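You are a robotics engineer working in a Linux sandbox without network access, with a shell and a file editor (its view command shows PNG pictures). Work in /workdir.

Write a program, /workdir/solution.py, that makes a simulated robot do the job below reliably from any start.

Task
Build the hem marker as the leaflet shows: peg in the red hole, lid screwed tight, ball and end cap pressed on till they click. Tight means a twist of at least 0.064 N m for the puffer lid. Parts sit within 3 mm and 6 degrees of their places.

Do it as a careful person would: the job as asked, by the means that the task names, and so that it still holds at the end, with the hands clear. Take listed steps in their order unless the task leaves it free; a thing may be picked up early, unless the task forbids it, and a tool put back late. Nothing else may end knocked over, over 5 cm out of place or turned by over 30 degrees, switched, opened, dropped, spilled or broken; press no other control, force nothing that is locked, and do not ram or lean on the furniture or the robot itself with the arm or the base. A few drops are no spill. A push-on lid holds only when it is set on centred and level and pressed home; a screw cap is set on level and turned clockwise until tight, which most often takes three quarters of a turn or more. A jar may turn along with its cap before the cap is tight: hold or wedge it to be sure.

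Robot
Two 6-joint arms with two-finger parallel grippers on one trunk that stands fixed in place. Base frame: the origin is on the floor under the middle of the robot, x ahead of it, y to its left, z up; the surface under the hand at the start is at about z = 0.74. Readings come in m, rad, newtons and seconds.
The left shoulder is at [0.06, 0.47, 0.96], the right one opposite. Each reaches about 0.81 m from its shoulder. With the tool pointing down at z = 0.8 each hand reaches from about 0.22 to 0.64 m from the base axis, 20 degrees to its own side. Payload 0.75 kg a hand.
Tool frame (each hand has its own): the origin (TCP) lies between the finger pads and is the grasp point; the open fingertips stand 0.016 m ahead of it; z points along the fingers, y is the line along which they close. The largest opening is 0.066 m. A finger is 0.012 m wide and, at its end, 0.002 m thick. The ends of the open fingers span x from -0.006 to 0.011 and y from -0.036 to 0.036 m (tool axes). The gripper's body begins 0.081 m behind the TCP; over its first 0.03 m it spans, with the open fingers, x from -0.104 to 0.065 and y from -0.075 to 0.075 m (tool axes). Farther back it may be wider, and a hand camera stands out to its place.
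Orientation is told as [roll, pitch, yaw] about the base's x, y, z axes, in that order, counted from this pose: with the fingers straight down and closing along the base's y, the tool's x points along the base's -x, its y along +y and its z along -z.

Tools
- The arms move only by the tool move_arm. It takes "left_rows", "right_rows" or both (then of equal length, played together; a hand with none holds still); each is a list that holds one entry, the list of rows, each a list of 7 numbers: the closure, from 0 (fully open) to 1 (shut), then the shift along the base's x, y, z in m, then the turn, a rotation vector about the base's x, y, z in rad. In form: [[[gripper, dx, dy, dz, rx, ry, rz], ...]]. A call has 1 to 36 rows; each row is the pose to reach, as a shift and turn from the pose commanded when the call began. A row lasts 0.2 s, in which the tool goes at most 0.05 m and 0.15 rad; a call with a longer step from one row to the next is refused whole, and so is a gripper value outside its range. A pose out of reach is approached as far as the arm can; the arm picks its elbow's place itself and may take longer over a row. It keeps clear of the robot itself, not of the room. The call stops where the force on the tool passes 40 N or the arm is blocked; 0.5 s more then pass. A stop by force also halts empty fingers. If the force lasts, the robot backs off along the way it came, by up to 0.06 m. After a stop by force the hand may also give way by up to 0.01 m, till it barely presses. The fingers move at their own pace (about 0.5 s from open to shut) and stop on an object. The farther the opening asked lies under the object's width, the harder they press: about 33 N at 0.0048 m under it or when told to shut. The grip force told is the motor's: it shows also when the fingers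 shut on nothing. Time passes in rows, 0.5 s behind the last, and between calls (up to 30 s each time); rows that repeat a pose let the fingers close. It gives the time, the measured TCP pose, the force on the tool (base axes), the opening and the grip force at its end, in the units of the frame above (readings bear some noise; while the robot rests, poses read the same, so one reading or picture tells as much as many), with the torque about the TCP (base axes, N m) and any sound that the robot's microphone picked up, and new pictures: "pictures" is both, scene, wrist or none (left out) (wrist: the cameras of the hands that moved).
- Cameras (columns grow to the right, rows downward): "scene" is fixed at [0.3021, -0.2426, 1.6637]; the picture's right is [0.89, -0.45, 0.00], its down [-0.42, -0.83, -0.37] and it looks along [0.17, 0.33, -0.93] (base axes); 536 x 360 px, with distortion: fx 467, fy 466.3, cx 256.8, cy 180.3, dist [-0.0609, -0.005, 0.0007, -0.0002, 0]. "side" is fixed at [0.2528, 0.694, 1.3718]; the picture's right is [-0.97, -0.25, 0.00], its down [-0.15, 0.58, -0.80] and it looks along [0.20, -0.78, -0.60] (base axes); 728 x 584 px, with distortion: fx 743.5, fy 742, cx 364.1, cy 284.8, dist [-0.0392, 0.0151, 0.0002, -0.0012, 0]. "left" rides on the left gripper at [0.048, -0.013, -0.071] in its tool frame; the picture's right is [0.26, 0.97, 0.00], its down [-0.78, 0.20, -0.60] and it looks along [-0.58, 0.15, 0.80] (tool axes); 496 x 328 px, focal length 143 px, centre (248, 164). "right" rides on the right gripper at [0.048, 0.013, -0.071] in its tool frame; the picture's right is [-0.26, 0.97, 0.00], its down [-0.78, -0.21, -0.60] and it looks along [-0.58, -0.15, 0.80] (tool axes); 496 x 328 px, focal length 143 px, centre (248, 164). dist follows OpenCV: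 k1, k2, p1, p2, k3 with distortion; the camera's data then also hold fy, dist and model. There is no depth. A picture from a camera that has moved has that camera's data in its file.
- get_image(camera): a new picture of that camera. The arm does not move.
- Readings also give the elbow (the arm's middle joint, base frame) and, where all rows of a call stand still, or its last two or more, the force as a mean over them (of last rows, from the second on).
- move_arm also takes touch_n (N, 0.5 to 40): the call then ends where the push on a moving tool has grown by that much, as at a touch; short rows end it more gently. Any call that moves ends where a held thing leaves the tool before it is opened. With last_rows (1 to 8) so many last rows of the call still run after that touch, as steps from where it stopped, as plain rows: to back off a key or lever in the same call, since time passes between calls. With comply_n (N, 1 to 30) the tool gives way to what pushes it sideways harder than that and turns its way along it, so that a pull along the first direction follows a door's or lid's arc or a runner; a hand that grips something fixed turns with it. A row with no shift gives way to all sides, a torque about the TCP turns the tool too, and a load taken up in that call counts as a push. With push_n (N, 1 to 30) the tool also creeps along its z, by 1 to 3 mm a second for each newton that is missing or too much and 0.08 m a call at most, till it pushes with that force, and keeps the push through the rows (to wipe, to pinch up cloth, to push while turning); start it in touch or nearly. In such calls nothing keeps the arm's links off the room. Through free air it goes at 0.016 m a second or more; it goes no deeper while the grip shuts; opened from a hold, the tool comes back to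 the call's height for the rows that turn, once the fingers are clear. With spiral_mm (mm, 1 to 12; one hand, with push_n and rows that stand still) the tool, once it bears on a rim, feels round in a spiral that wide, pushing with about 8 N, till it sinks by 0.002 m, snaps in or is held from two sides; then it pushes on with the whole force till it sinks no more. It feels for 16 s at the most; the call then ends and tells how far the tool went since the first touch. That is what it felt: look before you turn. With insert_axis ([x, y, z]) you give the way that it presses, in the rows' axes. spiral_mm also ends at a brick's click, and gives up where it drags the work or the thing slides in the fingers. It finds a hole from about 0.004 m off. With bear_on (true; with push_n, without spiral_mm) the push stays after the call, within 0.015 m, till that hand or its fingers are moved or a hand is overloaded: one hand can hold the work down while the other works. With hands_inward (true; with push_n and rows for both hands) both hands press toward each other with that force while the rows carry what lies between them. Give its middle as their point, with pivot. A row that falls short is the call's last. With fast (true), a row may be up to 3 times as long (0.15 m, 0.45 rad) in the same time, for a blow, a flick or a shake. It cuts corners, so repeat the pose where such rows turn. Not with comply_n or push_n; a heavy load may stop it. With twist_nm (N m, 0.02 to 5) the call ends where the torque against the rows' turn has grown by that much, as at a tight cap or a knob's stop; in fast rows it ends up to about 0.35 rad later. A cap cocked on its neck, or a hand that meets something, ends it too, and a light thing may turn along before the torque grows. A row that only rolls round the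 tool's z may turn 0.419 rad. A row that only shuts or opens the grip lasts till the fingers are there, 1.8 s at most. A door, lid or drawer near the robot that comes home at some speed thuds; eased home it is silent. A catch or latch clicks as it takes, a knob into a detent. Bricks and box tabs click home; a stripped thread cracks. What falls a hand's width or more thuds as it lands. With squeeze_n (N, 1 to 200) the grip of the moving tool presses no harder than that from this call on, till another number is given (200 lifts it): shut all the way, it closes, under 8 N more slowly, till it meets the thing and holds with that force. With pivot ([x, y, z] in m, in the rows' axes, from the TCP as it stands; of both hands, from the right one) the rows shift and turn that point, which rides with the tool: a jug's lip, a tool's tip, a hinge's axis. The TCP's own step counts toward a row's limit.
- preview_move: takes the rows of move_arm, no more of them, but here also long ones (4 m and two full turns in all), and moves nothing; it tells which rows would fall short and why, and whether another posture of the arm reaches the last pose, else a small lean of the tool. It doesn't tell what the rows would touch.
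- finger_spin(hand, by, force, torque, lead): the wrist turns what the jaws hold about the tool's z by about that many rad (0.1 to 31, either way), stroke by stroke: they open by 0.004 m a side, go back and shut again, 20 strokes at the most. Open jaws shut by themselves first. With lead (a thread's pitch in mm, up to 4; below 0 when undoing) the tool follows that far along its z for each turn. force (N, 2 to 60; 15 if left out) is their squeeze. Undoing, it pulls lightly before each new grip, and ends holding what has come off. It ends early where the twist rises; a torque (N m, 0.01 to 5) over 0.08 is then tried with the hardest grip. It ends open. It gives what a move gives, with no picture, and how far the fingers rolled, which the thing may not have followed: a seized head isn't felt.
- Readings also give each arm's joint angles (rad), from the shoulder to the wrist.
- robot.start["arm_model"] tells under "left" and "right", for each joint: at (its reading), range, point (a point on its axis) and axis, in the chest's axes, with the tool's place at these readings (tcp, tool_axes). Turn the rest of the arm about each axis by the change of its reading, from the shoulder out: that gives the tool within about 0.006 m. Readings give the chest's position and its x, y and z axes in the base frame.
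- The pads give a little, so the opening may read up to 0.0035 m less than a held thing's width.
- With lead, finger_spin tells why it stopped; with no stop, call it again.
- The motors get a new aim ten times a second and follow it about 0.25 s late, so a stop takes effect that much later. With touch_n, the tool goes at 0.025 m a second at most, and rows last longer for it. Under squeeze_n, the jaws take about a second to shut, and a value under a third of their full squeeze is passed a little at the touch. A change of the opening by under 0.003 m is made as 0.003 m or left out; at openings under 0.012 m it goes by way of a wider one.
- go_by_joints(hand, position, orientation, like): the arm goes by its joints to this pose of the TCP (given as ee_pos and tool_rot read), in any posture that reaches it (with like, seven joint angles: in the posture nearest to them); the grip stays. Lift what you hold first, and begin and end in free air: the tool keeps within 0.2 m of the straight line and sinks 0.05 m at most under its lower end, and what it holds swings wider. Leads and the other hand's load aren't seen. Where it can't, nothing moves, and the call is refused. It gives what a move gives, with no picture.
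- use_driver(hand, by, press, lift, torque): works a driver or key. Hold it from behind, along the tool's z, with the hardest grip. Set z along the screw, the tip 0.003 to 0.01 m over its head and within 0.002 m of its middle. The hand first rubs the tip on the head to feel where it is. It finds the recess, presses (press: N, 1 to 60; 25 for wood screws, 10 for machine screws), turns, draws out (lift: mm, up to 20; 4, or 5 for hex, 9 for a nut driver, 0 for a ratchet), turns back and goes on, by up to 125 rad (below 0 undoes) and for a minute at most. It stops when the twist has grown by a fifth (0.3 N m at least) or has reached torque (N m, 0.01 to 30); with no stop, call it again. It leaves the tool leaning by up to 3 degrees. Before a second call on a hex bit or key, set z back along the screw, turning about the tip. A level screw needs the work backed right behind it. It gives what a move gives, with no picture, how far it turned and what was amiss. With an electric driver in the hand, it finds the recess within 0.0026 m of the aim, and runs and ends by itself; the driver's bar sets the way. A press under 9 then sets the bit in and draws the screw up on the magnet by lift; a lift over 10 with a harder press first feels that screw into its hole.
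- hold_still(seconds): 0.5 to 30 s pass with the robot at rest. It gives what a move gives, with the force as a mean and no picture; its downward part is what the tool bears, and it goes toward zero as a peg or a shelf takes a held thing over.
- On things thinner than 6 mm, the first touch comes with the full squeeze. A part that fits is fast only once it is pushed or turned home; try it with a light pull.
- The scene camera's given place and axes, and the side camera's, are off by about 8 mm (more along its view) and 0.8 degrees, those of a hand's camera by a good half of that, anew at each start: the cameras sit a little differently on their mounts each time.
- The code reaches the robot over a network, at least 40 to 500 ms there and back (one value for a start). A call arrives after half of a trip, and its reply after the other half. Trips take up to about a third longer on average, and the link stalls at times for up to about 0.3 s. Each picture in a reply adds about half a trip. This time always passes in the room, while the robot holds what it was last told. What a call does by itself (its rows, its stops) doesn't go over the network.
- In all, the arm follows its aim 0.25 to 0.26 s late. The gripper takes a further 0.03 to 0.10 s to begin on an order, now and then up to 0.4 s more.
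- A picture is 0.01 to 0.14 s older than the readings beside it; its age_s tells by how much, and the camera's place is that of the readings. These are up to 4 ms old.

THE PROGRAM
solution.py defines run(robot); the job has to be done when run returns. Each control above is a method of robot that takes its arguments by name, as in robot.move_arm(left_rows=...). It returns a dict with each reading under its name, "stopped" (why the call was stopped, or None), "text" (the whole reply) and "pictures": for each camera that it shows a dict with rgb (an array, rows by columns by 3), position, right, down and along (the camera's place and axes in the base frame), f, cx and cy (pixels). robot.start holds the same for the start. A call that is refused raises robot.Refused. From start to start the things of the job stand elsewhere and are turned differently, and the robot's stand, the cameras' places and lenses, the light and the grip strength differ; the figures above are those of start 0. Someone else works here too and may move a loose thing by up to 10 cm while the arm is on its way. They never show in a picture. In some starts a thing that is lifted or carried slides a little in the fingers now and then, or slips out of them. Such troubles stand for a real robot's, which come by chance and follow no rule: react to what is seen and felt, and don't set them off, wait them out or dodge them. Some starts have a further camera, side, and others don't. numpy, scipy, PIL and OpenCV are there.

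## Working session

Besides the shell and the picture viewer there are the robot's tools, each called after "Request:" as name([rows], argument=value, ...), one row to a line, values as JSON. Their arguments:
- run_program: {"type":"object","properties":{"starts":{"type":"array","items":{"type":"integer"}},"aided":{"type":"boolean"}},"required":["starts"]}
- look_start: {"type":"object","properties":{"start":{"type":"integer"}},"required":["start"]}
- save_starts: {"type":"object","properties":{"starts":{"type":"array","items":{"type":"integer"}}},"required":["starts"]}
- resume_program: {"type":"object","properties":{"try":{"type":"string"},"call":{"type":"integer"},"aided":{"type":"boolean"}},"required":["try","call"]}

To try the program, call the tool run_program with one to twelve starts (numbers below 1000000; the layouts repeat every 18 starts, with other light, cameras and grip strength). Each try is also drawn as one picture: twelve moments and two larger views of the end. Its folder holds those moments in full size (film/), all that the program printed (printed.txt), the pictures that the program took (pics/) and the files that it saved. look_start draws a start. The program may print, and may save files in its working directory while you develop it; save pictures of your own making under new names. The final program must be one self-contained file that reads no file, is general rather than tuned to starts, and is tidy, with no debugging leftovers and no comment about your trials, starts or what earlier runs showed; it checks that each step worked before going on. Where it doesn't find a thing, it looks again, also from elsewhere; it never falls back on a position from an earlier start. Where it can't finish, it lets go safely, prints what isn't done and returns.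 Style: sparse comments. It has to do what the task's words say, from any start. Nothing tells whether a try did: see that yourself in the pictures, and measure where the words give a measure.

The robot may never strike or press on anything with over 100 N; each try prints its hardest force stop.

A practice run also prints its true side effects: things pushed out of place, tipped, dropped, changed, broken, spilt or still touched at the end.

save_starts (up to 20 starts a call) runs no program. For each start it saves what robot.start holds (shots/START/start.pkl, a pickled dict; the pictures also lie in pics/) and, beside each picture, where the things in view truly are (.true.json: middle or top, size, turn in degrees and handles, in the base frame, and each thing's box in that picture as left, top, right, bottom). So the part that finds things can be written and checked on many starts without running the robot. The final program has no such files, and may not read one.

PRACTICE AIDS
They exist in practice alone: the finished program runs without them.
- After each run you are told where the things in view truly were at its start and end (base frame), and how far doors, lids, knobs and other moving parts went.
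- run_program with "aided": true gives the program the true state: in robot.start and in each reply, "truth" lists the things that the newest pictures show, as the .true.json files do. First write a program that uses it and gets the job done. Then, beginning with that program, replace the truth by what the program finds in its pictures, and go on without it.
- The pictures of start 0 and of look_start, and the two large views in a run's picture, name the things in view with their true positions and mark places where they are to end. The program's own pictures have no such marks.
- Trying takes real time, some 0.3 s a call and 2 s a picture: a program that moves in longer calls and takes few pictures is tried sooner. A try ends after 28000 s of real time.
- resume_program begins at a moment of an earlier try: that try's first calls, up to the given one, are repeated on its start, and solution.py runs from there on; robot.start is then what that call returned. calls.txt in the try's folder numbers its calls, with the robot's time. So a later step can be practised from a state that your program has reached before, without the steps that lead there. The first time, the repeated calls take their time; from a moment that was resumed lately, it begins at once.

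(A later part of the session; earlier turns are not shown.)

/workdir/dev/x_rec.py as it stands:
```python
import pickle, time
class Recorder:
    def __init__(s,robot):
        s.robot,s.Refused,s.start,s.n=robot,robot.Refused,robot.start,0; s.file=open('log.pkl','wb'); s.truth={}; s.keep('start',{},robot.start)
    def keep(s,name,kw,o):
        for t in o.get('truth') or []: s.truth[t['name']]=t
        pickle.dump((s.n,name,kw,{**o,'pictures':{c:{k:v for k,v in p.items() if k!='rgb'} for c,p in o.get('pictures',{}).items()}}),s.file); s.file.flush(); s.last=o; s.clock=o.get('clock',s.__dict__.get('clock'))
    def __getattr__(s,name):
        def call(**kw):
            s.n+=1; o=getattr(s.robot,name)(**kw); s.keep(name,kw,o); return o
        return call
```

Request:
run_program(starts=[72,73,74,75,76,77,78,79,80,81,82,83])

```text
start 72: the program ran to its end; ended at 1774 s after 677 calls; force stops 0; side effects: none; picture: runs/027_start72/film.png
truly, at the start (base frame, m): marker foot middle [0.58, 0.006, 0.76], turned 53.0 degrees; marker rule middle [0.462, 0.04, 0.76], turned 177.0 degrees; height peg middle [0.415, 0.132, 0.761], turned -68.0 degrees; marker slider middle [0.492, 0.254, 0.761], turned 103.0 degrees; chalk puffer middle [0.538, -0.156, 0.762], turned 81.0 degrees; chalk cartridge middle [0.595, -0.197, 0.762], turned -84.0 degrees; puffer lid middle [0.455, -0.163, 0.754], turned -57.0 degrees; puffer ball middle [0.624, -0.123, 0.759], turned 22.0 degrees; end cap middle [0.641, 0.141, 0.748], turned 65.0 degrees; rule rest middle [0.463, 0.044, 0.747], turned -93.0 degrees; neck ruff middle [0.395, -0.395, 0.745], turned 90.0 degrees; model bodice middle [0.384, -0.495, 0.78], turned -90.0 degrees
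truly, at the end (base frame, m): marker foot middle [0.556, 0.072, 0.76], turned 179.0 degrees; marker rule middle [0.575, 0.071, 0.845], turned 179.0 degrees; height peg middle [0.576, 0.075, 0.82], turned -3.0 degrees; marker slider middle [0.544, 0.071, 0.843], turned 179.0 degrees; chalk puffer middle [0.506, 0.072, 0.846], turned 179.0 degrees; chalk cartridge middle [0.515, 0.072, 0.854], turned -55.0 degrees; puffer lid middle [0.516, 0.071, 0.875], turned 4.0 degrees; puffer ball middle [0.515, 0.07, 0.906], turned 120.0 degrees; end cap middle [0.574, 0.07, 0.944], turned 107.0 degrees; model bodice middle [0.384, -0.495, 0.78], turned -90.0 degrees; satin sash middle [0.38, -0.58, 0.754], turned 90.0 degrees; neck ruff middle [0.395, -0.395, 0.745], turned 90.0 degrees; neck finial middle [0.455, -0.555, 0.753], turned 90.0 degrees; largest tulle tier middle [0.58, -0.41, 0.796], turned 90.0 degrees; large tulle tier middle [0.59, -0.595, 0.786], turned 90.0 degrees; model form foot middle [0.45, -0.755, 0.756], turned -90.0 degrees
truly, parts that move: door lever turns from 0 (shut) to 40 (open) degrees: -0 at the start, -0 to -0 on the way, -0 at the end
no way to take the rule
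no way to go on with the rule
the hem marker is built

start 73: the program ran to its end; ended at 1300 s after 520 calls; force stops 0; side effects: none; picture: runs/027_start73/film.png
truly, at the start (base frame, m): marker foot middle [0.484, 0.044, 0.76], turned -60.0 degrees; marker rule middle [0.324, 0.097, 0.76], turned -180.0 degrees; height peg middle [0.393, 0.273, 0.761], turned 26.0 degrees; marker slider middle [0.469, 0.192, 0.761], turned -35.0 degrees; chalk puffer middle [0.421, -0.132, 0.762], turned 152.0 degrees; chalk cartridge middle [0.505, -0.085, 0.762], turned 79.0 degrees; puffer lid middle [0.514, -0.217, 0.754], turned -175.0 degrees; puffer ball middle [0.444, -0.213, 0.759], turned 160.0 degrees; end cap middle [0.355, -0.109, 0.748], turned -77.0 degrees; rule rest middle [0.324, 0.101, 0.747], turned -90.0 degrees; neck ruff middle [0.295, -0.395, 0.745], turned 90.0 degrees; hem marker leaflet middle [0.67, 0.027, 0.873], turned -90.0 degrees; largest tulle tier middle [0.48, -0.41, 0.796], turned 90.0 degrees; model bodice middle [0.284, -0.495, 0.78], turned -90.0 degrees
truly, at the end (base frame, m): marker foot middle [0.423, 0.022, 0.76], turned -121.0 degrees; marker rule middle [0.433, 0.038, 0.845], turned -121.0 degrees; height peg middle [0.43, 0.04, 0.82], turned -113.0 degrees; marker slider middle [0.417, 0.011, 0.843], turned -121.0 degrees; chalk puffer middle [0.398, -0.021, 0.846], turned -121.0 degrees; chalk cartridge middle [0.403, -0.014, 0.854], turned 129.0 degrees; puffer lid middle [0.404, -0.013, 0.875], turned -75.0 degrees; puffer ball middle [0.404, -0.015, 0.906], turned 163.0 degrees; end cap middle [0.434, 0.036, 0.944], turned 12.0 degrees; model bodice middle [0.284, -0.495, 0.78], turned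 -90.0 degrees; satin sash middle [0.28, -0.58, 0.754], turned 90.0 degrees; neck finial middle [0.355, -0.555, 0.753], turned 90.0 degrees; neck ruff middle [0.295, -0.395, 0.745], turned 90.0 degrees; largest tulle tier middle [0.48, -0.41, 0.796], turned 90.0 degrees; large tulle tier middle [0.49, -0.595, 0.786], turned 90.0 degrees; model form foot middle [0.35, -0.755, 0.756], turned -90.0 degrees
the hem marker is built

start 74: the program ran to its end; ended at 1299 s after 559 calls; force stops 0; side effects: none; picture: runs/027_start74/film.png
truly, at the start (base frame, m): marker foot middle [0.482, 0.087, 0.76], turned -107.0 degrees; marker rule middle [0.327, 0.002, 0.76], turned -175.0 degrees; height peg middle [0.409, 0.191, 0.761], turned -67.0 degrees; marker slider middle [0.473, 0.246, 0.761], turned 116.0 degrees; chalk puffer middle [0.349, -0.185, 0.762], turned -25.0 degrees; chalk cartridge middle [0.427, -0.226, 0.762], turned 79.0 degrees; puffer lid middle [0.543, -0.033, 0.754], turned 116.0 degrees; puffer ball middle [0.4, -0.098, 0.759], turned 49.0 degrees; end cap middle [0.497, -0.144, 0.748], turned 81.0 degrees; rule rest middle [0.327, 0.006, 0.747], turned -85.0 degrees; neck ruff middle [0.295, -0.395, 0.745], turned 90.0 degrees; largest tulle tier middle [0.48, -0.41, 0.796], turned 90.0 degrees; hem marker leaflet middle [0.677, 0.091, 0.873], turned -89.0 degrees; model bodice middle [0.284, -0.495, 0.78], turned -90.0 degrees
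truly, at the end (base frame, m): marker foot middle [0.442, 0.06, 0.76], turned -177.0 degrees; marker rule middle [0.461, 0.06, 0.845], turned -177.0 degrees; height peg middle [0.461, 0.064, 0.82], turned 3.0 degrees; marker slider middle [0.43, 0.058, 0.843], turned -177.0 degrees; chalk puffer middle [0.392, 0.056, 0.846], turned -177.0 degrees; chalk cartridge middle [0.403, 0.055, 0.855], turned 149.0 degrees; puffer lid middle [0.402, 0.056, 0.875], turned -179.0 degrees; puffer ball middle [0.401, 0.055, 0.906], turned 110.0 degrees; end cap middle [0.46, 0.059, 0.944], turned 29.0 degrees; model bodice middle [0.284, -0.495, 0.78], turned -90.0 degrees; satin sash middle [0.28, -0.58, 0.754], turned 90.0 degrees; neck finial middle [0.355, -0.555, 0.753], turned 90.0 degrees; neck ruff middle [0.295, -0.395, 0.745], turned 90.0 degrees; largest tulle tier middle [0.48, -0.41, 0.796], turned 90.0 degrees; large tulle tier middle [0.49, -0.595, 0.786], turned 90.0 degrees; model form foot middle [0.35, -0.755, 0.756], turned -90.0 degrees
truly, parts that move: door lever turns from 0 (shut) to 40 (open) degrees: -0 at the start, -0 to -0 on the way, -0 at the end
the hem marker is built

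start 75: the program ran to its end; ended at 1645 s after 648 calls; force stops 0; side effects: none; picture: runs/027_start75/film.png
truly, at the start (base frame, m): marker foot middle [0.522, -0.013, 0.76], turned -94.0 degrees; marker rule middle [0.366, 0.027, 0.76], turned 179.0 degrees; height peg middle [0.432, 0.007, 0.761], turned 70.0 degrees; marker slider middle [0.473, 0.228, 0.761], turned 164.0 degrees; chalk puffer middle [0.488, 0.098, 0.762], turned -81.0 degrees; chalk cartridge middle [0.424, 0.075, 0.762], turned -26.0 degrees; puffer lid middle [0.462, -0.223, 0.754], turned -161.0 degrees; puffer ball middle [0.53, -0.14, 0.759], turned -110.0 degrees; end cap middle [0.314, 0.053, 0.748], turned 70.0 degrees; rule rest middle [0.366, 0.031, 0.747], turned -91.0 degrees; hem marker leaflet middle [0.682, 0.035, 0.873], turned -90.0 degrees; neck ruff middle [0.295, -0.395, 0.745], turned 90.0 degrees; largest tulle tier middle [0.48, -0.41, 0.796], turned 90.0 degrees; model bodice middle [0.284, -0.495, 0.78], turned -90.0 degrees
truly, at the end (base frame, m): marker foot middle [0.522, -0.013, 0.76], turned -94.0 degrees; marker rule middle [0.524, 0.006, 0.845], turned -94.0 degrees; height peg middle [0.52, 0.007, 0.82], turned 69.0 degrees; marker slider middle [0.522, -0.025, 0.843], turned -94.0 degrees; chalk puffer middle [0.52, -0.063, 0.846], turned -94.0 degrees; chalk cartridge middle [0.521, -0.054, 0.854], turned -40.0 degrees; puffer lid middle [0.521, -0.053, 0.875], turned -122.0 degrees; puffer ball middle [0.522, -0.054, 0.906], turned 146.0 degrees; end cap middle [0.525, 0.005, 0.944], turned 105.0 degrees; model bodice middle [0.284, -0.495, 0.78], turned -90.0 degrees; satin sash middle [0.28, -0.58, 0.754],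 turned 90.0 degrees; neck finial middle [0.355, -0.555, 0.753], turned 90.0 degrees; neck ruff middle [0.295, -0.395, 0.745], turned 90.0 degrees; largest tulle tier middle [0.48, -0.41, 0.796], turned 90.0 degrees; large tulle tier middle [0.49, -0.595, 0.786], turned 90.0 degrees; model form foot middle [0.35, -0.755, 0.756], turned -90.0 degrees
truly, parts that move: door lever turns from 0 (shut) to 40 (open) degrees: -0 at the start, -0 to -0 on the way, -0 at the end
the ball is not where it was
the ball does not go in
the hem marker is built

start 76: the program ran to its end; ended at 1604 s after 623 calls; force stops 0; side effects: none; picture: runs/027_start76/film.png
truly, at the start (base frame, m): marker foot middle [0.48, 0.117, 0.76], turned 10.0 degrees; marker rule middle [0.363, -0.016, 0.76], turned -180.0 degrees; height peg middle [0.531, 0.224, 0.761], turned 34.0 degrees; marker slider middle [0.387, 0.247, 0.761], turned 163.0 degrees; chalk puffer middle [0.487, -0.183, 0.762], turned 120.0 degrees; chalk cartridge middle [0.452, -0.094, 0.762], turned 157.0 degrees; puffer lid middle [0.508, -0.106, 0.754], turned 177.0 degrees; puffer ball middle [0.501, -0.001, 0.759], turned 59.0 degrees; end cap middle [0.376, 0.169, 0.748], turned 27.0 degrees; rule rest middle [0.363, -0.012, 0.747], turned -90.0 degrees; hem marker leaflet middle [0.67, 0.032, 0.873], turned -89.0 degrees
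truly, at the end (base frame, m): marker foot middle [0.469, 0.089, 0.76], turned -149.0 degrees; marker rule middle [0.486, 0.098, 0.845], turned -149.0 degrees; height peg middle [0.484, 0.102, 0.82], turned 30.0 degrees; marker slider middle [0.459, 0.082, 0.843], turned -149.0 degrees; chalk puffer middle [0.427, 0.062, 0.846], turned -149.0 degrees; chalk cartridge middle [0.435, 0.066, 0.854], turned 165.0 degrees; puffer lid middle [0.436, 0.066, 0.875], turned 153.0 degrees; puffer ball middle [0.435, 0.065, 0.906], turned 162.0 degrees; end cap middle [0.485, 0.096, 0.944], turned -42.0 degrees; model bodice middle [0.284, -0.495, 0.78], turned -90.0 degrees; satin sash middle [0.28, -0.58, 0.754], turned 90.0 degrees; neck finial middle [0.355, -0.555, 0.753], turned 90.0 degrees; neck ruff middle [0.295, -0.395, 0.745], turned 90.0 degrees; largest tulle tier middle [0.48, -0.41, 0.796], turned 90.0 degrees; large tulle tier middle [0.49, -0.595, 0.786], turned 90.0 degrees; model form foot middle [0.35, -0.755, 0.756], turned -90.0 degrees
truly, parts that move: door lever turns from 0 (shut) to 40 (open) degrees: -0 at the start, -0 to -0 on the way, -0 at the end
the hem marker is built

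start 77: the program ran to its end; ended at 1663 s after 592 calls; force stops 0; side effects: none; picture: runs/027_start77/film.png
truly, at the start (base frame, m): marker foot middle [0.498, -0.063, 0.76], turned -87.0 degrees; marker rule middle [0.332, 0.004, 0.76], turned -179.0 degrees; height peg middle [0.359, 0.172, 0.761], turned -3.0 degrees; marker slider middle [0.408, 0.091, 0.761], turned -60.0 degrees; chalk puffer middle [0.435, -0.258, 0.762], turned 34.0 degrees; chalk cartridge middle [0.399, -0.009, 0.762], turned 13.0 degrees; puffer lid middle [0.51, -0.266, 0.754], turned 30.0 degrees; puffer ball middle [0.513, -0.185, 0.759], turned -165.0 degrees; end cap middle [0.523, 0.066, 0.748], turned -134.0 degrees; rule rest middle [0.332, 0.008, 0.747], turned -89.0 degrees; largest tulle tier middle [0.48, -0.51, 0.796], turned 90.0 degrees; neck ruff middle [0.295, -0.495, 0.745], turned 90.0 degrees; model bodice middle [0.284, -0.595, 0.78], turned -90.0 degrees; hem marker leaflet middle [0.686, -0.079, 0.873], turned -90.0 degrees
truly, at the end (base frame, m): marker foot middle [0.499, -0.063, 0.76], turned -87.0 degrees; marker rule middle [0.499, -0.044, 0.845], turned -87.0 degrees; height peg middle [0.494, -0.044, 0.82], turned 86.0 degrees; marker slider middle [0.501, -0.075, 0.843], turned -87.0 degrees; chalk puffer middle [0.503, -0.113, 0.846], turned -87.0 degrees; chalk cartridge middle [0.504, -0.102, 0.854], turned 106.0 degrees; puffer lid middle [0.503, -0.103, 0.875], turned -15.0 degrees; puffer ball middle [0.503, -0.104, 0.906], turned 90.0 degrees; end cap middle [0.518, 0.069, 0.748], turned -137.0 degrees; model bodice middle [0.284, -0.595, 0.78], turned -90.0 degrees; neck ruff middle [0.295, -0.495, 0.745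], turned 90.0 degrees; largest tulle tier middle [0.48, -0.51, 0.796], turned 90.0 degrees; neck finial middle [0.355, -0.655, 0.753], turned 90.0 degrees; satin sash middle [0.28, -0.68, 0.754], turned 90.0 degrees; large tulle tier middle [0.49, -0.695, 0.786], turned 90.0 degrees
truly, parts that move: door lever turns from 0 (shut) to 40 (open) degrees: -0 at the start, -0 to -0 on the way, -0 at the end
the rule slipped out of the fingers
the cap slipped out of the fingers
no way to take the cap
no way to take the cap
no way to take the cap
no way to take the cap
no way to take the cap
no way to take the cap
no way to take the cap
no way to take the cap
not done: cap

start 78: the program ran to its end; ended at 1520 s after 584 calls; force stops 0; side effects: none; picture: runs/027_start78/film.png
truly, at the start (base frame, m): marker foot middle [0.509, 0.02, 0.76], turned -89.0 degrees; marker rule middle [0.362, 0.046, 0.76], turned 179.0 degrees; height peg middle [0.402, 0.14, 0.761], turned -79.0 degrees; marker slider middle [0.483, 0.233, 0.761], turned -167.0 degrees; chalk puffer middle [0.343, -0.222, 0.762], turned 168.0 degrees; chalk cartridge middle [0.489, 0.132, 0.762], turned 45.0 degrees; puffer lid middle [0.38, -0.126, 0.754], turned -31.0 degrees; puffer ball middle [0.526, -0.122, 0.759], turned 154.0 degrees; end cap middle [0.546, 0.169, 0.748], turned -103.0 degrees; rule rest middle [0.362, 0.05, 0.747], turned -91.0 degrees; largest tulle tier middle [0.48, -0.41, 0.796], turned 90.0 degrees; neck ruff middle [0.295, -0.395, 0.745], turned 90.0 degrees; hem marker leaflet middle [0.682, 0.035, 0.873], turned -90.0 degrees; model bodice middle [0.284, -0.495, 0.78], turned -90.0 degrees
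truly, at the end (base frame, m): marker foot middle [0.488, 0.018, 0.76], turned -102.0 degrees; marker rule middle [0.493, 0.036, 0.845], turned -102.0 degrees; height peg middle [0.489, 0.037, 0.82], turned -117.0 degrees; marker slider middle [0.487, 0.005, 0.843], turned -102.0 degrees; chalk puffer middle [0.479, -0.031, 0.846], turned -102.0 degrees; chalk cartridge middle [0.483, -0.022, 0.854], turned 19.0 degrees; puffer lid middle [0.482, -0.022, 0.875], turned -127.0 degrees; puffer ball middle [0.482, -0.023, 0.906], turned 107.0 degrees; end cap middle [0.494, 0.034, 0.944], turned 171.0 degrees; model bodice middle [0.284, -0.495, 0.78], turned -90.0 degrees; satin sash middle [0.28, -0.58, 0.754], turned 90.0 degrees; neck finial middle [0.355, -0.555, 0.753], turned 90.0 degrees; neck ruff middle [0.295, -0.395, 0.745], turned 90.0 degrees; largest tulle tier middle [0.48, -0.41, 0.796], turned 90.0 degrees; large tulle tier middle [0.49, -0.595, 0.786], turned 90.0 degrees; model form foot middle [0.35, -0.755, 0.756], turned -90.0 degrees
truly, parts that move: door lever turns from 0 (shut) to 40 (open) degrees: -0 at the start, -0 to -0 on the way, -0 at the end
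the lid is not where it was
the hem marker is built

start 79: the program ran to its end; ended at 1456 s after 544 calls; force stops 0; side effects: none; picture: runs/027_start79/film.png
truly, at the start (base frame, m): marker foot middle [0.479, 0.07, 0.76], turned 178.0 degrees; marker rule middle [0.334, -0.039, 0.76], turned -168.0 degrees; height peg middle [0.507, 0.28, 0.761], turned 164.0 degrees; marker slider middle [0.4, 0.207, 0.761], turned -46.0 degrees; chalk puffer middle [0.479, -0.211, 0.762], turned 85.0 degrees; chalk cartridge middle [0.396, -0.003, 0.762], turned -45.0 degrees; puffer lid middle [0.617, -0.207, 0.754], turned 139.0 degrees; puffer ball middle [0.409, -0.075, 0.759], turned -12.0 degrees; end cap middle [0.528, -0.051, 0.748], turned 156.0 degrees; rule rest middle [0.333, -0.035, 0.747], turned -78.0 degrees; largest tulle tier middle [0.48, -0.41, 0.796], turned 90.0 degrees; neck ruff middle [0.295, -0.395, 0.745], turned 90.0 degrees; model bodice middle [0.284, -0.495, 0.78], turned -90.0 degrees; hem marker leaflet middle [0.678, 0.069, 0.873], turned -90.0 degrees
truly, at the end (base frame, m): marker foot middle [0.479, 0.07, 0.76], turned 178.0 degrees; marker rule middle [0.498, 0.068, 0.845], turned 178.0 degrees; height peg middle [0.499, 0.072, 0.82], turned -170.0 degrees; marker slider middle [0.467, 0.069, 0.843], turned 178.0 degrees; chalk puffer middle [0.429, 0.07, 0.846], turned 178.0 degrees; chalk cartridge middle [0.438, 0.069, 0.854], turned -38.0 degrees; puffer lid middle [0.438, 0.069, 0.875], turned -172.0 degrees; puffer ball middle [0.437, 0.069, 0.906], turned 119.0 degrees; end cap middle [0.496, 0.067, 0.944], turned 119.0 degrees; model bodice middle [0.284, -0.495, 0.78], turned -90.0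 degrees; satin sash middle [0.28, -0.58, 0.754], turned 90.0 degrees; neck finial middle [0.355, -0.555, 0.753], turned 90.0 degrees; neck ruff middle [0.295, -0.395, 0.745], turned 90.0 degrees; largest tulle tier middle [0.48, -0.41, 0.796], turned 90.0 degrees; large tulle tier middle [0.49, -0.595, 0.786], turned 90.0 degrees; model form foot middle [0.35, -0.755, 0.756], turned -90.0 degrees
truly, parts that move: door lever turns from 0 (shut) to 40 (open) degrees: -0 at the start, -0 to -0 on the way, -0 at the end
the hem marker is built

start 80: the program ran to its end; ended at 1412 s after 563 calls; force stops 0; side effects: none; picture: runs/027_start80/film.png
truly, at the start (base frame, m): marker foot middle [0.536, 0.037, 0.76], turned 165.0 degrees; marker rule middle [0.407, 0.121, 0.76], turned 179.0 degrees; height peg middle [0.467, 0.129, 0.761], turned -5.0 degrees; marker slider middle [0.495, 0.227, 0.761], turned 83.0 degrees; chalk puffer middle [0.471, -0.169, 0.762], turned 1.0 degrees; chalk cartridge middle [0.451, -0.071, 0.762], turned 167.0 degrees; puffer lid middle [0.583, 0.157, 0.754], turned -122.0 degrees; puffer ball middle [0.578, -0.108, 0.759], turned -119.0 degrees; end cap middle [0.577, 0.265, 0.748], turned 110.0 degrees; rule rest middle [0.408, 0.125, 0.747], turned -91.0 degrees; neck ruff middle [0.345, -0.345, 0.745], turned 90.0 degrees
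truly, at the end (base frame, m): marker foot middle [0.516, 0.061, 0.76], turned -170.0 degrees; marker rule middle [0.535, 0.063, 0.845], turned -170.0 degrees; height peg middle [0.535, 0.067, 0.82], turned 9.0 degrees; marker slider middle [0.504, 0.058, 0.843], turned -170.0 degrees; chalk puffer middle [0.467, 0.051, 0.846], turned -170.0 degrees; chalk cartridge middle [0.477, 0.052, 0.854], turned 167.0 degrees; puffer lid middle [0.477, 0.052, 0.875], turned -113.0 degrees; puffer ball middle [0.476, 0.051, 0.906], turned -166.0 degrees; end cap middle [0.534, 0.062, 0.944], turned 83.0 degrees; model bodice middle [0.334, -0.445, 0.78], turned -90.0 degrees; satin sash middle [0.33, -0.53, 0.754], turned 90.0 degrees; neck finial middle [0.405, -0.505, 0.753], turned 90.0 degrees; neck ruff middle [0.345, -0.345, 0.745], turned 90.0 degrees; large tulle tier middle [0.54, -0.545, 0.786], turned 90.0 degrees; largest tulle tier middle [0.53, -0.36, 0.796], turned 90.0 degrees; model form foot middle [0.4, -0.705, 0.756], turned -90.0 degrees
the hem marker is built

start 81: the program ran to its end; ended at 676 s after 244 calls; force stops 0; side effects: none; picture: runs/027_start81/film.png
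truly, at the start (base frame, m): marker foot middle [0.524, 0.016, 0.76], turned 117.0 degrees; marker rule middle [0.419, -0.041, 0.76], turned -178.0 degrees; height peg middle [0.475, 0.156, 0.761], turned -104.0 degrees; marker slider middle [0.414, 0.226, 0.761], turned 2.0 degrees; chalk puffer middle [0.542, -0.161, 0.762], turned -72.0 degrees; chalk cartridge middle [0.396, -0.181, 0.762], turned -20.0 degrees; puffer lid middle [0.365, 0.076, 0.754], turned -106.0 degrees; puffer ball middle [0.436, -0.262, 0.759], turned -51.0 degrees; end cap middle [0.582, 0.208, 0.748], turned -112.0 degrees; rule rest middle [0.419, -0.037, 0.747], turned -88.0 degrees; hem marker leaflet middle [0.728, -0.025, 0.873], turned -88.0 degrees
truly, at the end (base frame, m): marker foot middle [0.515, -0.034, 0.76], turned -164.0 degrees; marker rule middle [0.534, -0.029, 0.845], turned -164.0 degrees; height peg middle [0.533, -0.024, 0.82], turned -161.0 degrees; marker slider middle [0.504, -0.038, 0.843], turned -164.0 degrees; chalk puffer middle [0.468, -0.049, 0.846], turned -163.0 degrees; chalk cartridge middle [0.396, -0.181, 0.762], turned -20.0 degrees; puffer lid middle [0.365, 0.076, 0.754], turned -106.0 degrees; puffer ball middle [0.436, -0.262, 0.759], turned -51.0 degrees; end cap middle [0.582, 0.208, 0.748], turned -112.0 degrees; model bodice middle [0.334, -0.545, 0.78], turned -90.0 degrees; neck ruff middle [0.345, -0.445, 0.745], turned 90.0 degrees; satin sash middle [0.33, -0.63, 0.754], turned 90.0 degrees; largest tulle tier middle [0.53, -0.46, 0.796], turned 90.0 degrees; large tulle tier middle [0.54, -0.645, 0.786], turned 90.0 degrees; model form foot middle [0.4, -0.805, 0.756], turned -90.0 degrees
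truly, parts that move: door lever turns from 0 (shut) to 40 (open) degrees: -0 at the start, -0 to -0 on the way, -0 at the end
no room for the left hand
no room for the left hand
no room for the left hand
no room for the left hand
no room for the left hand
no room for the left hand
no room for the left hand
no room for the left hand
no room for the left hand
no room for the left hand
no room for the left hand
no room for the left hand
no room for the left hand
no room for the left hand
no room for the left hand
no room for the left hand
no room for the left hand
no room for the left hand
not done: cartridge, lid, ball, cap

start 82: the program ran to its end; ended at 1331 s after 540 calls; force stops 0; side effects: none; picture: runs/027_start82/film.png
truly, at the start (base frame, m): marker foot middle [0.521, -0.088, 0.76], turned -88.0 degrees; marker rule middle [0.332, -0.098, 0.76], turned -180.0 degrees; height peg middle [0.478, 0.056, 0.761], turned -164.0 degrees; marker slider middle [0.446, 0.165, 0.761], turned 95.0 degrees; chalk puffer middle [0.538, 0.089, 0.762], turned 65.0 degrees; chalk cartridge middle [0.417, 0.002, 0.762], turned -103.0 degrees; puffer lid middle [0.404, -0.044, 0.754], turned -91.0 degrees; puffer ball middle [0.392, -0.219, 0.759], turned -27.0 degrees; end cap middle [0.424, -0.154, 0.748], turned 176.0 degrees; rule rest middle [0.332, -0.094, 0.747], turned -90.0 degrees; hem marker leaflet middle [0.682, -0.065, 0.873], turned -90.0 degrees; largest tulle tier middle [0.48, -0.51, 0.796], turned 90.0 degrees; neck ruff middle [0.295, -0.495, 0.745], turned 90.0 degrees
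truly, at the end (base frame, m): marker foot middle [0.519, -0.235, 0.76], turned -87.0 degrees; marker rule middle [0.519, -0.216, 0.845], turned -87.0 degrees; height peg middle [0.515, -0.215, 0.82], turned -87.0 degrees; marker slider middle [0.521, -0.247, 0.843], turned -87.0 degrees; chalk puffer middle [0.523, -0.284, 0.846], turned -87.0 degrees; chalk cartridge middle [0.523, -0.275, 0.854], turned -93.0 degrees; puffer lid middle [0.524, -0.275, 0.875], turned -47.0 degrees; puffer ball middle [0.524, -0.276, 0.906], turned 151.0 degrees; end cap middle [0.521, -0.217, 0.944], turned -88.0 degrees; model bodice middle [0.284, -0.595, 0.78], turned -90.0 degrees; neck ruff middle [0.295, -0.495, 0.745], turned 90.0 degrees; largest tulle tier middle [0.48, -0.51, 0.796], turned 90.0 degrees; neck finial middle [0.355, -0.655, 0.753], turned 90.0 degrees; satin sash middle [0.28, -0.68, 0.754], turned 90.0 degrees; large tulle tier middle [0.49, -0.695, 0.786], turned 90.0 degrees
truly, parts that move: door lever turns from 0 (shut) to 40 (open) degrees: -0 at the start, -0 to -0 on the way, -0 at the end; door turns from 0 (shut) to 100 (open) degrees: 0 at the start, 0 to 0 on the way, 0 at the end
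the peg slipped out of the fingers
the hem marker is built

start 83: the program ran to its end; ended at 1230 s after 534 calls; force stops 0; side effects: none; picture: runs/027_start83/film.png
truly, at the start (base frame, m): marker foot middle [0.466, 0.099, 0.76], turned 72.0 degrees; marker rule middle [0.348, 0.021, 0.76], turned -172.0 degrees; height peg middle [0.561, 0.137, 0.761], turned 6.0 degrees; marker slider middle [0.39, 0.238, 0.761], turned -81.0 degrees; chalk puffer middle [0.341, -0.195, 0.762], turned 170.0 degrees; chalk cartridge middle [0.559, -0.188, 0.762], turned 118.0 degrees; puffer lid middle [0.532, -0.034, 0.754], turned -59.0 degrees; puffer ball middle [0.434, -0.162, 0.759], turned 59.0 degrees; end cap middle [0.523, -0.142, 0.748], turned 127.0 degrees; rule rest middle [0.347, 0.025, 0.747], turned -82.0 degrees; neck ruff middle [0.295, -0.395, 0.745], turned 90.0 degrees; largest tulle tier middle [0.48, -0.41, 0.796], turned 90.0 degrees; hem marker leaflet middle [0.686, 0.026, 0.873], turned -91.0 degrees
truly, at the end (base frame, m): marker foot middle [0.447, 0.058, 0.76], turned -173.0 degrees; marker rule middle [0.465, 0.059, 0.845], turned -173.0 degrees; height peg middle [0.466, 0.063, 0.82], turned 7.0 degrees; marker slider middle [0.434, 0.055, 0.843], turned -173.0 degrees; chalk puffer middle [0.397, 0.049, 0.846], turned -173.0 degrees; chalk cartridge middle [0.408, 0.049, 0.854], turned 177.0 degrees; puffer lid middle [0.407, 0.05, 0.875], turned 2.0 degrees; puffer ball middle [0.406, 0.049, 0.906], turned 171.0 degrees; end cap middle [0.464, 0.057, 0.944], turned 175.0 degrees; model bodice middle [0.284, -0.495, 0.78], turned -90.0 degrees; satin sash middle [0.28, -0.58, 0.754], turned 90.0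 degrees; neck finial middle [0.355, -0.555, 0.753], turned 90.0 degrees; neck ruff middle [0.295, -0.395, 0.745], turned 90.0 degrees; largest tulle tier middle [0.48, -0.41, 0.796], turned 90.0 degrees; large tulle tier middle [0.49, -0.595, 0.786], turned 90.0 degrees; model form foot middle [0.35, -0.755, 0.756], turned -90.0 degrees
the hem marker is built
```

View /workdir/runs/027_start77/film.png

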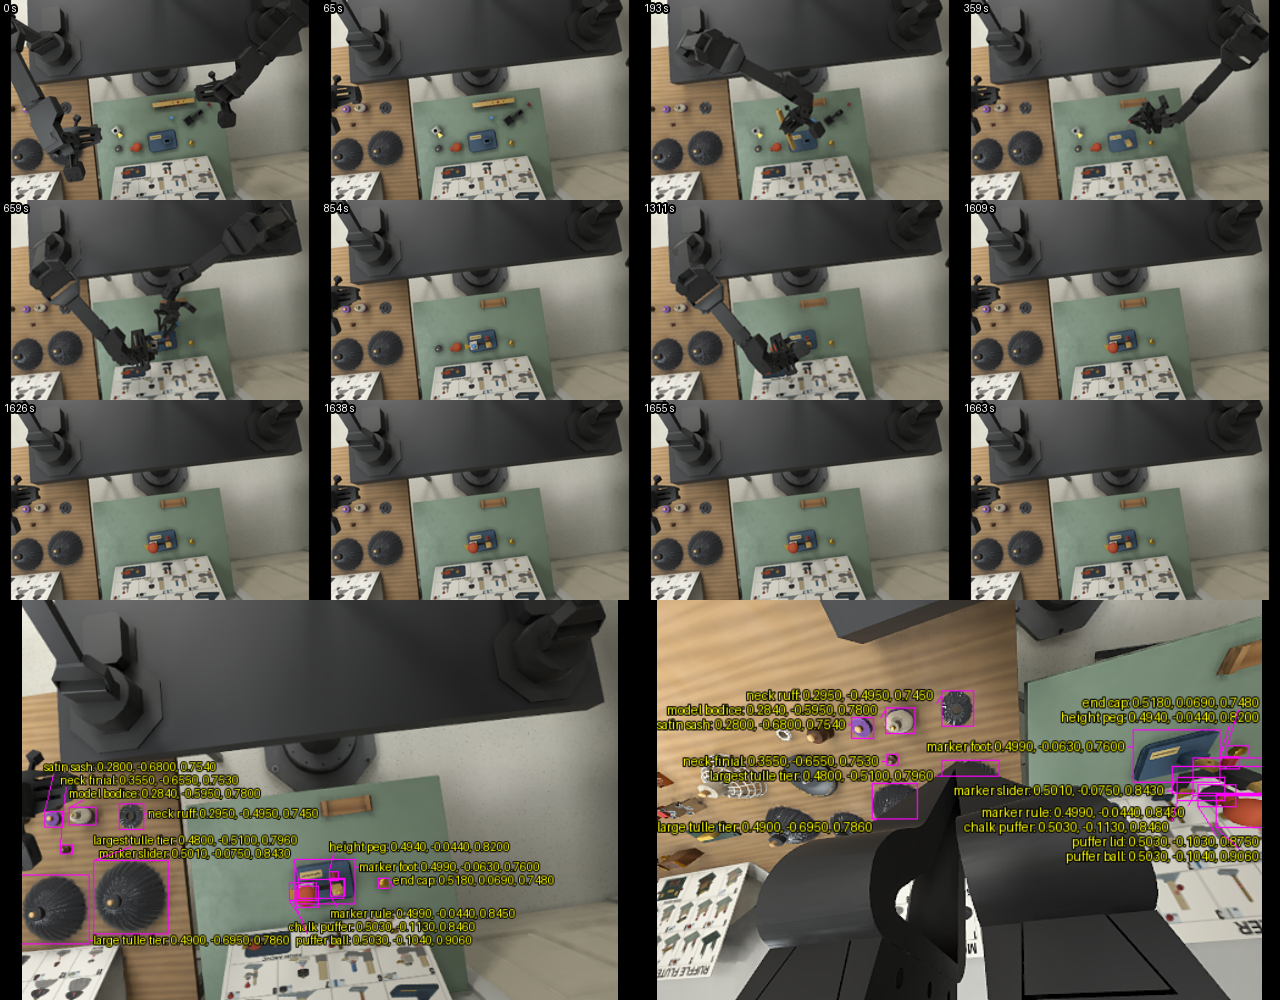

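View /workdir/runs/027_start81/film.png

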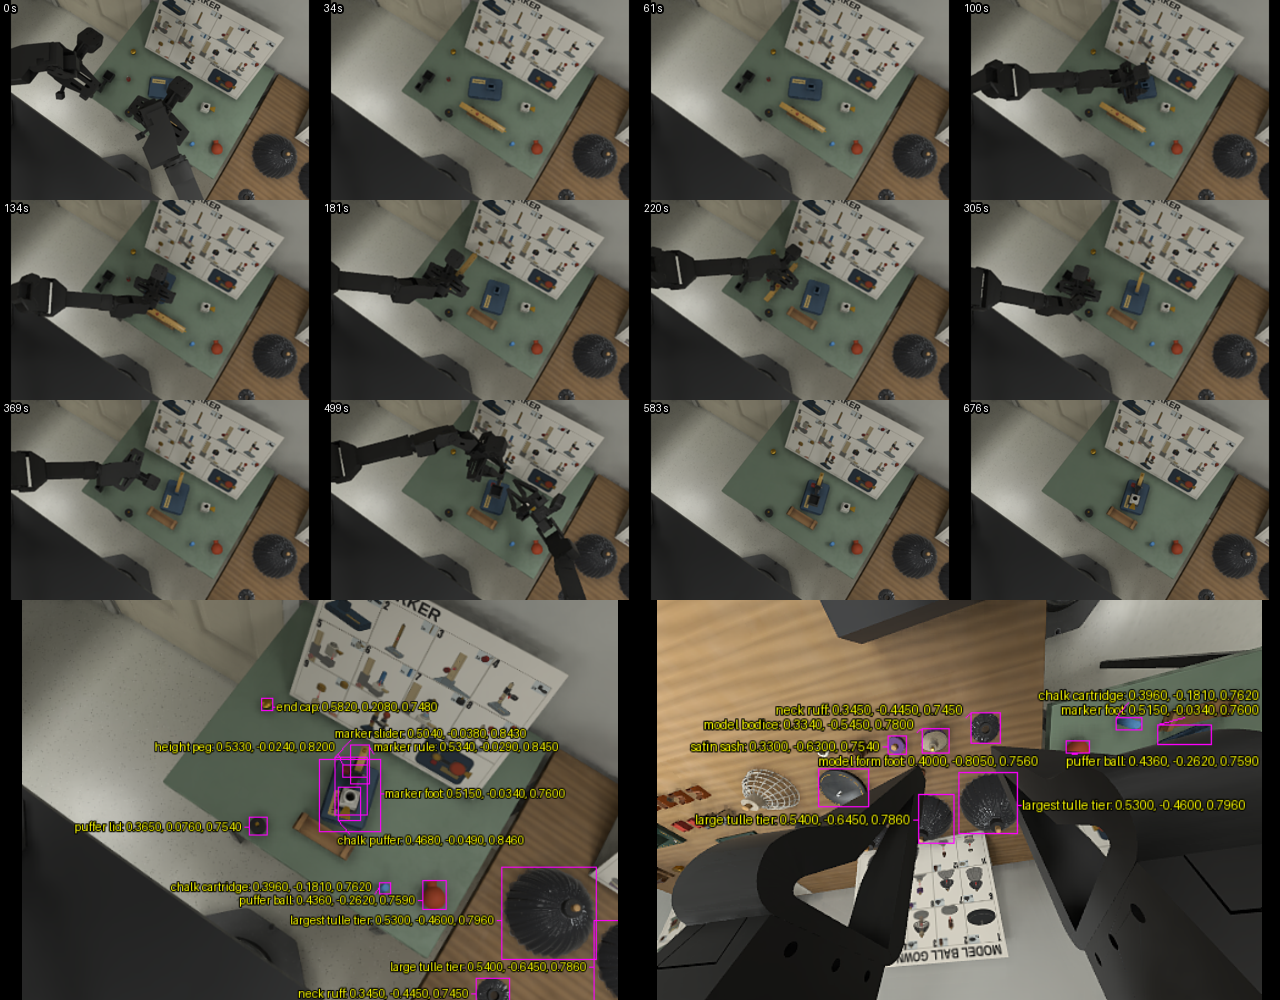

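```bash
cd /workdir; tail -50 runs/027_start77/calls.txt | tr '\n' ';' | cut -c1-2000; echo; ls runs/027_start77/pics | grep png | tail -25 | tr '\n' ' '; echo; tail -30 runs/027_start81/calls.txt | tr '\n' ';'; ls runs/027_start81/pics | grep png | tail -12 | tr '\n' ' '; cat dev/rp.py; cat dev/multi.py
```

```text
543 1514.5 s move_arm;544 1517.4 s move_arm;545 1518.7 s move_arm;546 1519.2 s get_image;547 1519.8 s get_image;548 1521.7 s move_arm;549 1523.7 s move_arm;550 1526.4 s move_arm;551 1526.8 s get_image;552 1527.4 s get_image;553 1535.6 s move_arm;554 1542.5 s move_arm;555 1549.8 s move_arm;556 1550.2 s get_image;557 1552.7 s move_arm;558 1553.1 s get_image;559 1555.6 s move_arm;560 1557.5 s move_arm;561 1559.6 s move_arm;562 1560.0 s get_image;563 1562.3 s move_arm;564 1570.0 s move_arm;565 1574.5 s move_arm;566 1574.9 s get_image;567 1582.4 s move_arm;568 1582.8 s get_image;569 1585.3 s move_arm;570 1585.7 s get_image;571 1588.6 s move_arm;572 1590.5 s move_arm;573 1592.8 s move_arm;574 1593.2 s get_image;575 1596.1 s move_arm;576 1597.2 s go_by_joints;577 1604.2 s move_arm;578 1604.6 s get_image;579 1609.0 s get_image;580 1612.5 s get_image;581 1618.0 s get_image;582 1621.4 s get_image;583 1626.2 s get_image;584 1629.5 s get_image;585 1634.8 s get_image;586 1638.2 s get_image;587 1643.0 s get_image;588 1646.2 s get_image;589 1651.5 s get_image;590 1654.5 s get_image;591 1659.6 s get_image;592 1662.6 s get_image;

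603_left.png 607_right.png 608_left.png 612_right.png 614_right.png 618_right.png 622_scene.png 624_left.png 626_left.png 630_left.png 634_scene.png 635_scene.png 636_scene.png 637_scene.png 638_scene.png 639_scene.png 640_scene.png 641_scene.png 642_scene.png 643_scene.png 644_scene.png 645_scene.png 646_scene.png 647_scene.png 648_scene.png 
215 591.7 s get_image;216 594.3 s move_arm;217 596.2 s move_arm;218 598.5 s move_arm;219 598.8 s get_image;220 606.6 s move_arm;221 612.1 s move_arm;222 616.5 s move_arm;223 616.9 s get_image;224 625.5 s move_arm;225 625.9 s get_image;226 626.4 s get_image;227 629.5 s move_arm;228 629.8 s get_image;229 630.3 s get_image;230 638.9 s move_arm;231 639.2 s get_image;232 639.7 s get_image;233 645.4 s move_arm;234 645.7 s get_image;235 646.2 s get_image;236 647.9 s move_arm;237 649.8 s move_arm;238 652.4 s move_arm;239 652.8 s get_image;240 653.3 s get_image;241 661.1 s move_arm;242 666.1 s move_arm;243 668.4 s go_by_joints;244 675.5 s move_arm;258_right.png 263_right.png 265_right.png 266_left.png 268_right.png 269_left.png 271_right.png 272_left.png 274_right.png 275_left.png 280_right.png 281_left.png """offline replay of a logged run with the present code"""
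import sys,os,glob,pickle,types,time,numpy as np,cv2
sys.path.insert(0,'/workdir/dev')
from lib import read_log
from sheet import sheet
import truth as TR
os.makedirs('/tmp/rp%d'%os.getpid(),exist_ok=True); os.chdir('/tmp/rp%d'%os.getpid())
M=types.ModuleType('<run_path>'); sys.modules['<run_path>']=M
for f in sorted(glob.glob('/workdir/src/*.py'))+['/workdir/dev/x_rec.py','/workdir/dev/x_dev.py']: exec(compile(open(f).read(),f,'exec'),M.__dict__)
_k=M.make_kinds(); import copy; M.make_kinds=lambda:{n:copy.copy(k) for n,k in _k.items()}; M.MOST=99; M._LOG[0]=sys.stdout
globals().update({k:v for k,v in M.__dict__.items() if not k.startswith('__')})
class End(Exception): pass
class Tape:
    class Refused(Exception): pass
    def __init__(s,run,n=0):
        s.dir,s.log=read_log(run); s.truth={}; s.files={}; s.w=None
        todo={c:sorted(glob.glob(f'{s.dir}/pics/*_{c}.png'),key=lambda f:int(os.path.basename(f).split('_')[0])) for c in('scene','side','left','right')}
        for k,m,kw,o in s.log:
            for c in o['pictures']: s.files[k,c]=todo[c].pop(0) if todo[c] else None
        s.k=0; s.start=s.next()
        while s.k<len(s.log) and s.log[s.k][0]<=n: s.next(False)
    def next(s,pics=True):
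        if s.k>=len(s.log): raise End
        n,m,kw,o=s.log[s.k]; s.k+=1; s.n=n; s.clock=o.get('clock',s.__dict__.get('clock'))
        for t in o.get('truth') or []: s.truth[t['name']]=t
        s.last={**o,'pictures':{c:{**p,'rgb':cv2.imread(s.files[n,c])[...,::-1]} for c,p in o['pictures'].items() if pics}}
        if 'left_ee_pos' in o and m!='get_image': s.moved=s.last
        return s.last
    def peek(s):
        if s.k>=len(s.log): raise End
        return s.log[s.k]
    def move_arm(s,**kw): return s.moved if s.peek()[1]=='get_image' else s.next()
    go_by_joints=hold_still=move_arm
    def get_image(s,camera):
        while s.peek()[1]!='get_image' or s.peek()[2]['camera']!=camera:
            m=s.peek()[1]; r=s.next(False)
            if m!='get_image':
                for a in s.w.arms: a.note(r,False,True)
        return s.next()
def shop(run,n=0,cls=None):
    r=Tape(run,n); cls=cls or M.dev(M.Fitter)
    w=M.load_state(f'{r.dir}/state_{n}.pkl',cls,r) if n else cls(r)
    r.w=w; return w
def crop(w,view,node,r=60,z=3,label='',point=None,g=0.7):
    u=view.project(node.centre() if point is None else point); im=TR.overlay(M.__dict__,view,w.outlines,(u[0]-r,u[1]-r,u[0]+r,u[1]+r),s=z,g=g)
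    cv2.putText(im,label,(3,14),0,0.5,(255,255,0)); return im
"""multi.py zoom run:N[l|r|s][@u,v,r] ...  -> v/a.png ; @part centres on the truth position of that part (scene only)"""
import sys,glob,cv2,numpy as np
z=float(sys.argv[1]); ims=[]
for a in sys.argv[2:]:
    r,a=a.split(':'); run=sorted(glob.glob('/workdir/runs/*'+r))[-1]
    a=a.split('@'); box=[int(x) for x in a[1].split(',')] if len(a)>1 else None
    for f in sorted(glob.glob(f'{run}/look_{int(a[0].rstrip("lrs")):03d}_{a[0][-1] if a[0][-1] in "lrs" else ""}*.png')):
        im=cv2.imread(f)
        if box: im=cv2.warpAffine(im,np.array([[1,0,box[2]-2*box[0]],[0,1,box[2]-2*box[1]]],float),(2*box[2],2*box[2]))
        im=cv2.resize(im,None,fx=z,fy=z,interpolation=cv2.INTER_AREA if z<1 else cv2.INTER_NEAREST); cv2.putText(im,r+' '+f.split('look_')[1][:-4],(3,14),0,0.5,(0,255,255)); ims.append(im)
h,w=max(i.shape[0] for i in ims),max(i.shape[1] for i in ims); c=max(1,min(len(ims),1500//w)); W=np.zeros((-(-len(ims)//c)*h,c*w,3),np.uint8)
for k,im in enumerate(ims): W[k//c*h:k//c*h+im.shape[0],k%c*w:k%c*w+im.shape[1]]=im
cv2.imwrite('/workdir/v/a.png',W)
```

```bash
cd /workdir && grep -H "slipped" runs/*/dev.txt | cut -c1-170; for r in runs/*/; do if grep -q slipped $r/dev.txt 2>/dev/null; then echo "== $r"; grep -B3 -A6 slipped $r/dev.txt | grep -v STATE | cut -c1-150 | head -12; fi; done | tail -70; sed -n 30,90p dev/dry.py
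```

```text
runs/023_start24/dev.txt:59 TROUBLE the rule slipped out of the fingers rul [349  46 760] y178 t90
runs/024_start38/dev.txt:496 TROUBLE the cap slipped out of the fingers cap [ 501 -145  748] y79 t0
runs/024_start39/dev.txt:90 TROUBLE the peg slipped out of the fingers peg [445 170 749] y-76 t87
runs/024_start50/dev.txt:554 TROUBLE the ball slipped out of the fingers bal [ 431 -157  872] y-77 t89
== runs/023_start24/
54 look l foo 0.96/257 rul 0.97/257 peg 0.93/32 puf 0.85/126 car 1.00/80 lid 0.97/58
56 look l foo 0.91/257 rul 0.94/262 puf 0.84/130 car 0.98/43 lid 0.99/62
59 REPLY the held thing left the tool []
59 TROUBLE the rule slipped out of the fingers rul [349  46 760] y178 t90
60 anchor [-0.6  0.9  0.2] None
62 look s foo 0.94/324 rul 0.40/165 peg 0.96/26 sli 0.79/161 puf 0.85/97 lid 0.99/38 bal 0.92/42 cap 0.80/18
62 TROUBLE no way to take the rule rul [349  46 760] y178 t90
63 look s foo 0.93/324 rul 0.36/165 peg 0.95/26 sli 0.76/161 puf 0.85/97 lid 0.99/38 bal 0.95/42 cap 0.72/18
== runs/024_start38/
491 look r foo 1.00/42 rul 0.99/41 sli 1.00/18 cap 0.95/38
493 look r foo 0.90/41 rul 0.97/50 sli 0.98/20 cap 0.96/46
496 REPLY the held thing left the tool []
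496 TROUBLE the cap slipped out of the fingers cap [ 501 -145  748] y79 t0
497 anchor [ 0.4 -0.9 -0.8] None
499 look s foo 0.96/160 rul 0.92/33 sli 0.92/60 puf 0.92/26 lid 0.84/18 bal 1.00/25
499 PICK cap right z [ 0.1  0.  -1. ] at [ 515.5 -148.3  750.7] t 1378 cpu 97
502 look r foo 0.94/329 rul 0.93/42 cap 0.58/36
504 look r foo 0.91/242 cap 0.52/44
== runs/024_start39/
89 FIT peg right tool z [ 0.4  0.9 -0.2]
90 REPLY the held thing left the tool []
90 TROUBLE the peg slipped out of the fingers peg [445 170 749] y-76 t87
91 anchor [ 0.2 -0.2 -0.5] None
94 look s foo 0.94/250 rul 0.92/84 peg 0.94/29 sli 0.85/135 puf 0.92/91 car 0.97/15 lid 0.99/37 bal 0.94/38 cap 1.00/16
94 PICK peg left z [ 0.1  0.  -1. ] at [402.7 207.7 747.8] t 256 cpu 35
97 look l foo 0.94/196 peg 0.90/77 sli 0.93/290 puf 0.81/342 car 1.00/57
99 look l foo 1.00/44 peg 0.82/92 sli 0.97/335 puf 0.83/300 car 1.00/76
== runs/024_start50/
552    lean r F [ 1. -2. 30.] bal [ 467 -130  910] y-10 t151
553    lean r F [ 1. -2. 32.] bal [ 468 -131  910] y-10 t151
554 REPLY the held thing left the tool []
554 TROUBLE the ball slipped out of the fingers bal [ 431 -157  872] y-77 t89
557 anchor [-0.3 -0.  -0.3] None
560 look s foo 0.86/222 rul 0.90/47 peg 0.95/19 sli 0.76/102 puf 0.94/39 lid 1.00/44 bal 0.99/37 cap 0.82/18
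560 PICK ball right z [ 0.3  0.1 -0.9] at [401.3 -79.3 749.2] t 1423 cpu 130
562 look r foo 0.95/340 rul 1.00/19 peg 0.88/35 sli 0.96/113 puf 0.80/146 lid 0.97/34 bal 0.97/86 cap 0.98/16
564 look r foo 0.96/362 rul 0.98/20 peg 0.98/36 sli 0.83/121 bal 0.88/93 cap 1.00/17
    def get_image(s,camera): return {'pictures':{camera:s.start['pictures'][camera]}}
M.hunt=lambda *a,**k:0.5
M.Fitting=M.Fitting.__mro__[1]; M.Screwing=M.Screwing.__mro__[1]
fs=lambda T:'%d,%d,%d'%(T[0,3]*1e3,T[1,3]*1e3,heading(T[:,0])/DEG)
class Dry(M.Fitter):
    victim=None
    def say(s,t):
        s.out.append(t)
        if '-v' in sys.argv: print(t,flush=True)
    def look(s,*names): s.views=[]; s.outlines=[]; s.robot.pics+=len(names); [setattr(p,'known',True) for p in s.parts.values()]
    def seen(s,p): return 0.9,100
    def match(s,p): return 0.9
    def survey(s):
        s.ground=Ground(M.Fitter.view(s,'scene')); truth=shots_truth(s.i)
        for n,p in s.parts.items():
            t=truth.get(NM[n]); p.known=p.sure=True
            if t: p.T=truepose(M.__dict__,n,t)
            elif n=='leaflet': p.T=frame((0.68,0,TABLE))
            elif n=='rest': p.T=s.parts['rule'].T@at(0,20,95)@about(0,np.pi/2)
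            else: raise RuntimeError('no truth for '+n)
        s.parts['rest'].T=s.parts['rule'].T@at(0,20,95)@about(0,np.pi/2)
        for a in s.arms: s.anchor(a,a.kinematics.solve(a.home)[0]); s.play(a,[a.aim])
        s.say('foot '+fs(s.parts['foot'].T))
    def take(s,arm,part,T,g):
        rng=s.robot.rng; s.robot.expect=g.width
        if part.name==s.victim:
            s.victim=None; c=part.centre()
            for _ in range(300):
                a=rng.uniform(0,7); P=shifted(turned(part.T,EZ*rng.uniform(-.6,.6),c),rng.uniform(0.04,0.1)*np.r_[np.cos(a),np.sin(a),0])
                if s.leeway(part,P[None])[0]>0.008: part.T=part.kind.laid(P); s.say('MOVED(%s)'%fs(P)); raise Trouble('moved')
        s.say('%s%s%d'%(part.name[:3]+':' ,arm.side[0].upper(),round(np.arccos(-(T@g.T)[2,2])/DEG))); super().take(arm,part,T,g)
        if part.name!='foot': part.move(part.play((0.8,0.15,0.8),(0.3,1.5,0.3),arm.hand.T[:3,:3],apply(part.world(),g.point))@rng.normal(size=6))
    def drag(s,arm,g,T):
        rng=s.robot.rng; super().drag(arm,g,T); f=s.parts['foot']; f.move(f.sliding(2,1.5)@rng.normal(size=6)); s.say('>'+fs(f.T))
    def put(s,arm,T): s.say('put'); super().put(arm,T)
    def choose_lookout(s,*a):
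        if '-l' in sys.argv:
            T=super().choose_lookout(*a)
            if T is None: s.say('NOEYE')
            return T
    def choose_touch(s,*a):
        r=super().choose_touch(*a); s.touch=r; return r
    def push_peg(s):
        s.robot.expect=0; super().push_peg(); t='poke%s%.0f'%(s.touch[1].side[0].upper(),s.touch[0])
        if t!=s.__dict__.get('lastpoke'): s.say(t)
        s.lastpoke=t; s.robot.expect=0.03
    def choose_stroke(s,*a):
        r=super().choose_stroke(*a); s.strokes=r; return r
    def fit_costs(s,arm,mate,g):
        r=super().fit_costs(arm,mate,g)
        if len(g)==1 and np.isfinite(r[0].min()): s.say('(%.1f)'%r[0].min())
        return r
    def advance(s,mate):
        try: super().advance(mate)
        except Trouble as t: s.say('!'+str(t)+'!'); raise
        if mate.name=='lid' and s.parts['lid'].done and s.parts['peg'].rocked: s.say('turn%s%.1f/%d'%(s.strokes[1].side[0].upper(),s.strokes[0],s.strokes[4]/DEG))
def make(i,seed=0):
    r=Fake(i); r.rng=np.random.default_rng(i+1000*seed); w=Dry(r); w.i=i; w.out=[]; r.bind(w); return w
if __name__=='__main__':
  for a in [a for a in sys.argv[1:] if a[0]!='-']:
    i,seed=(list(map(int,a.split(':')))+[0])[:2]; t=time.process_time(); w=make(i,seed)
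```

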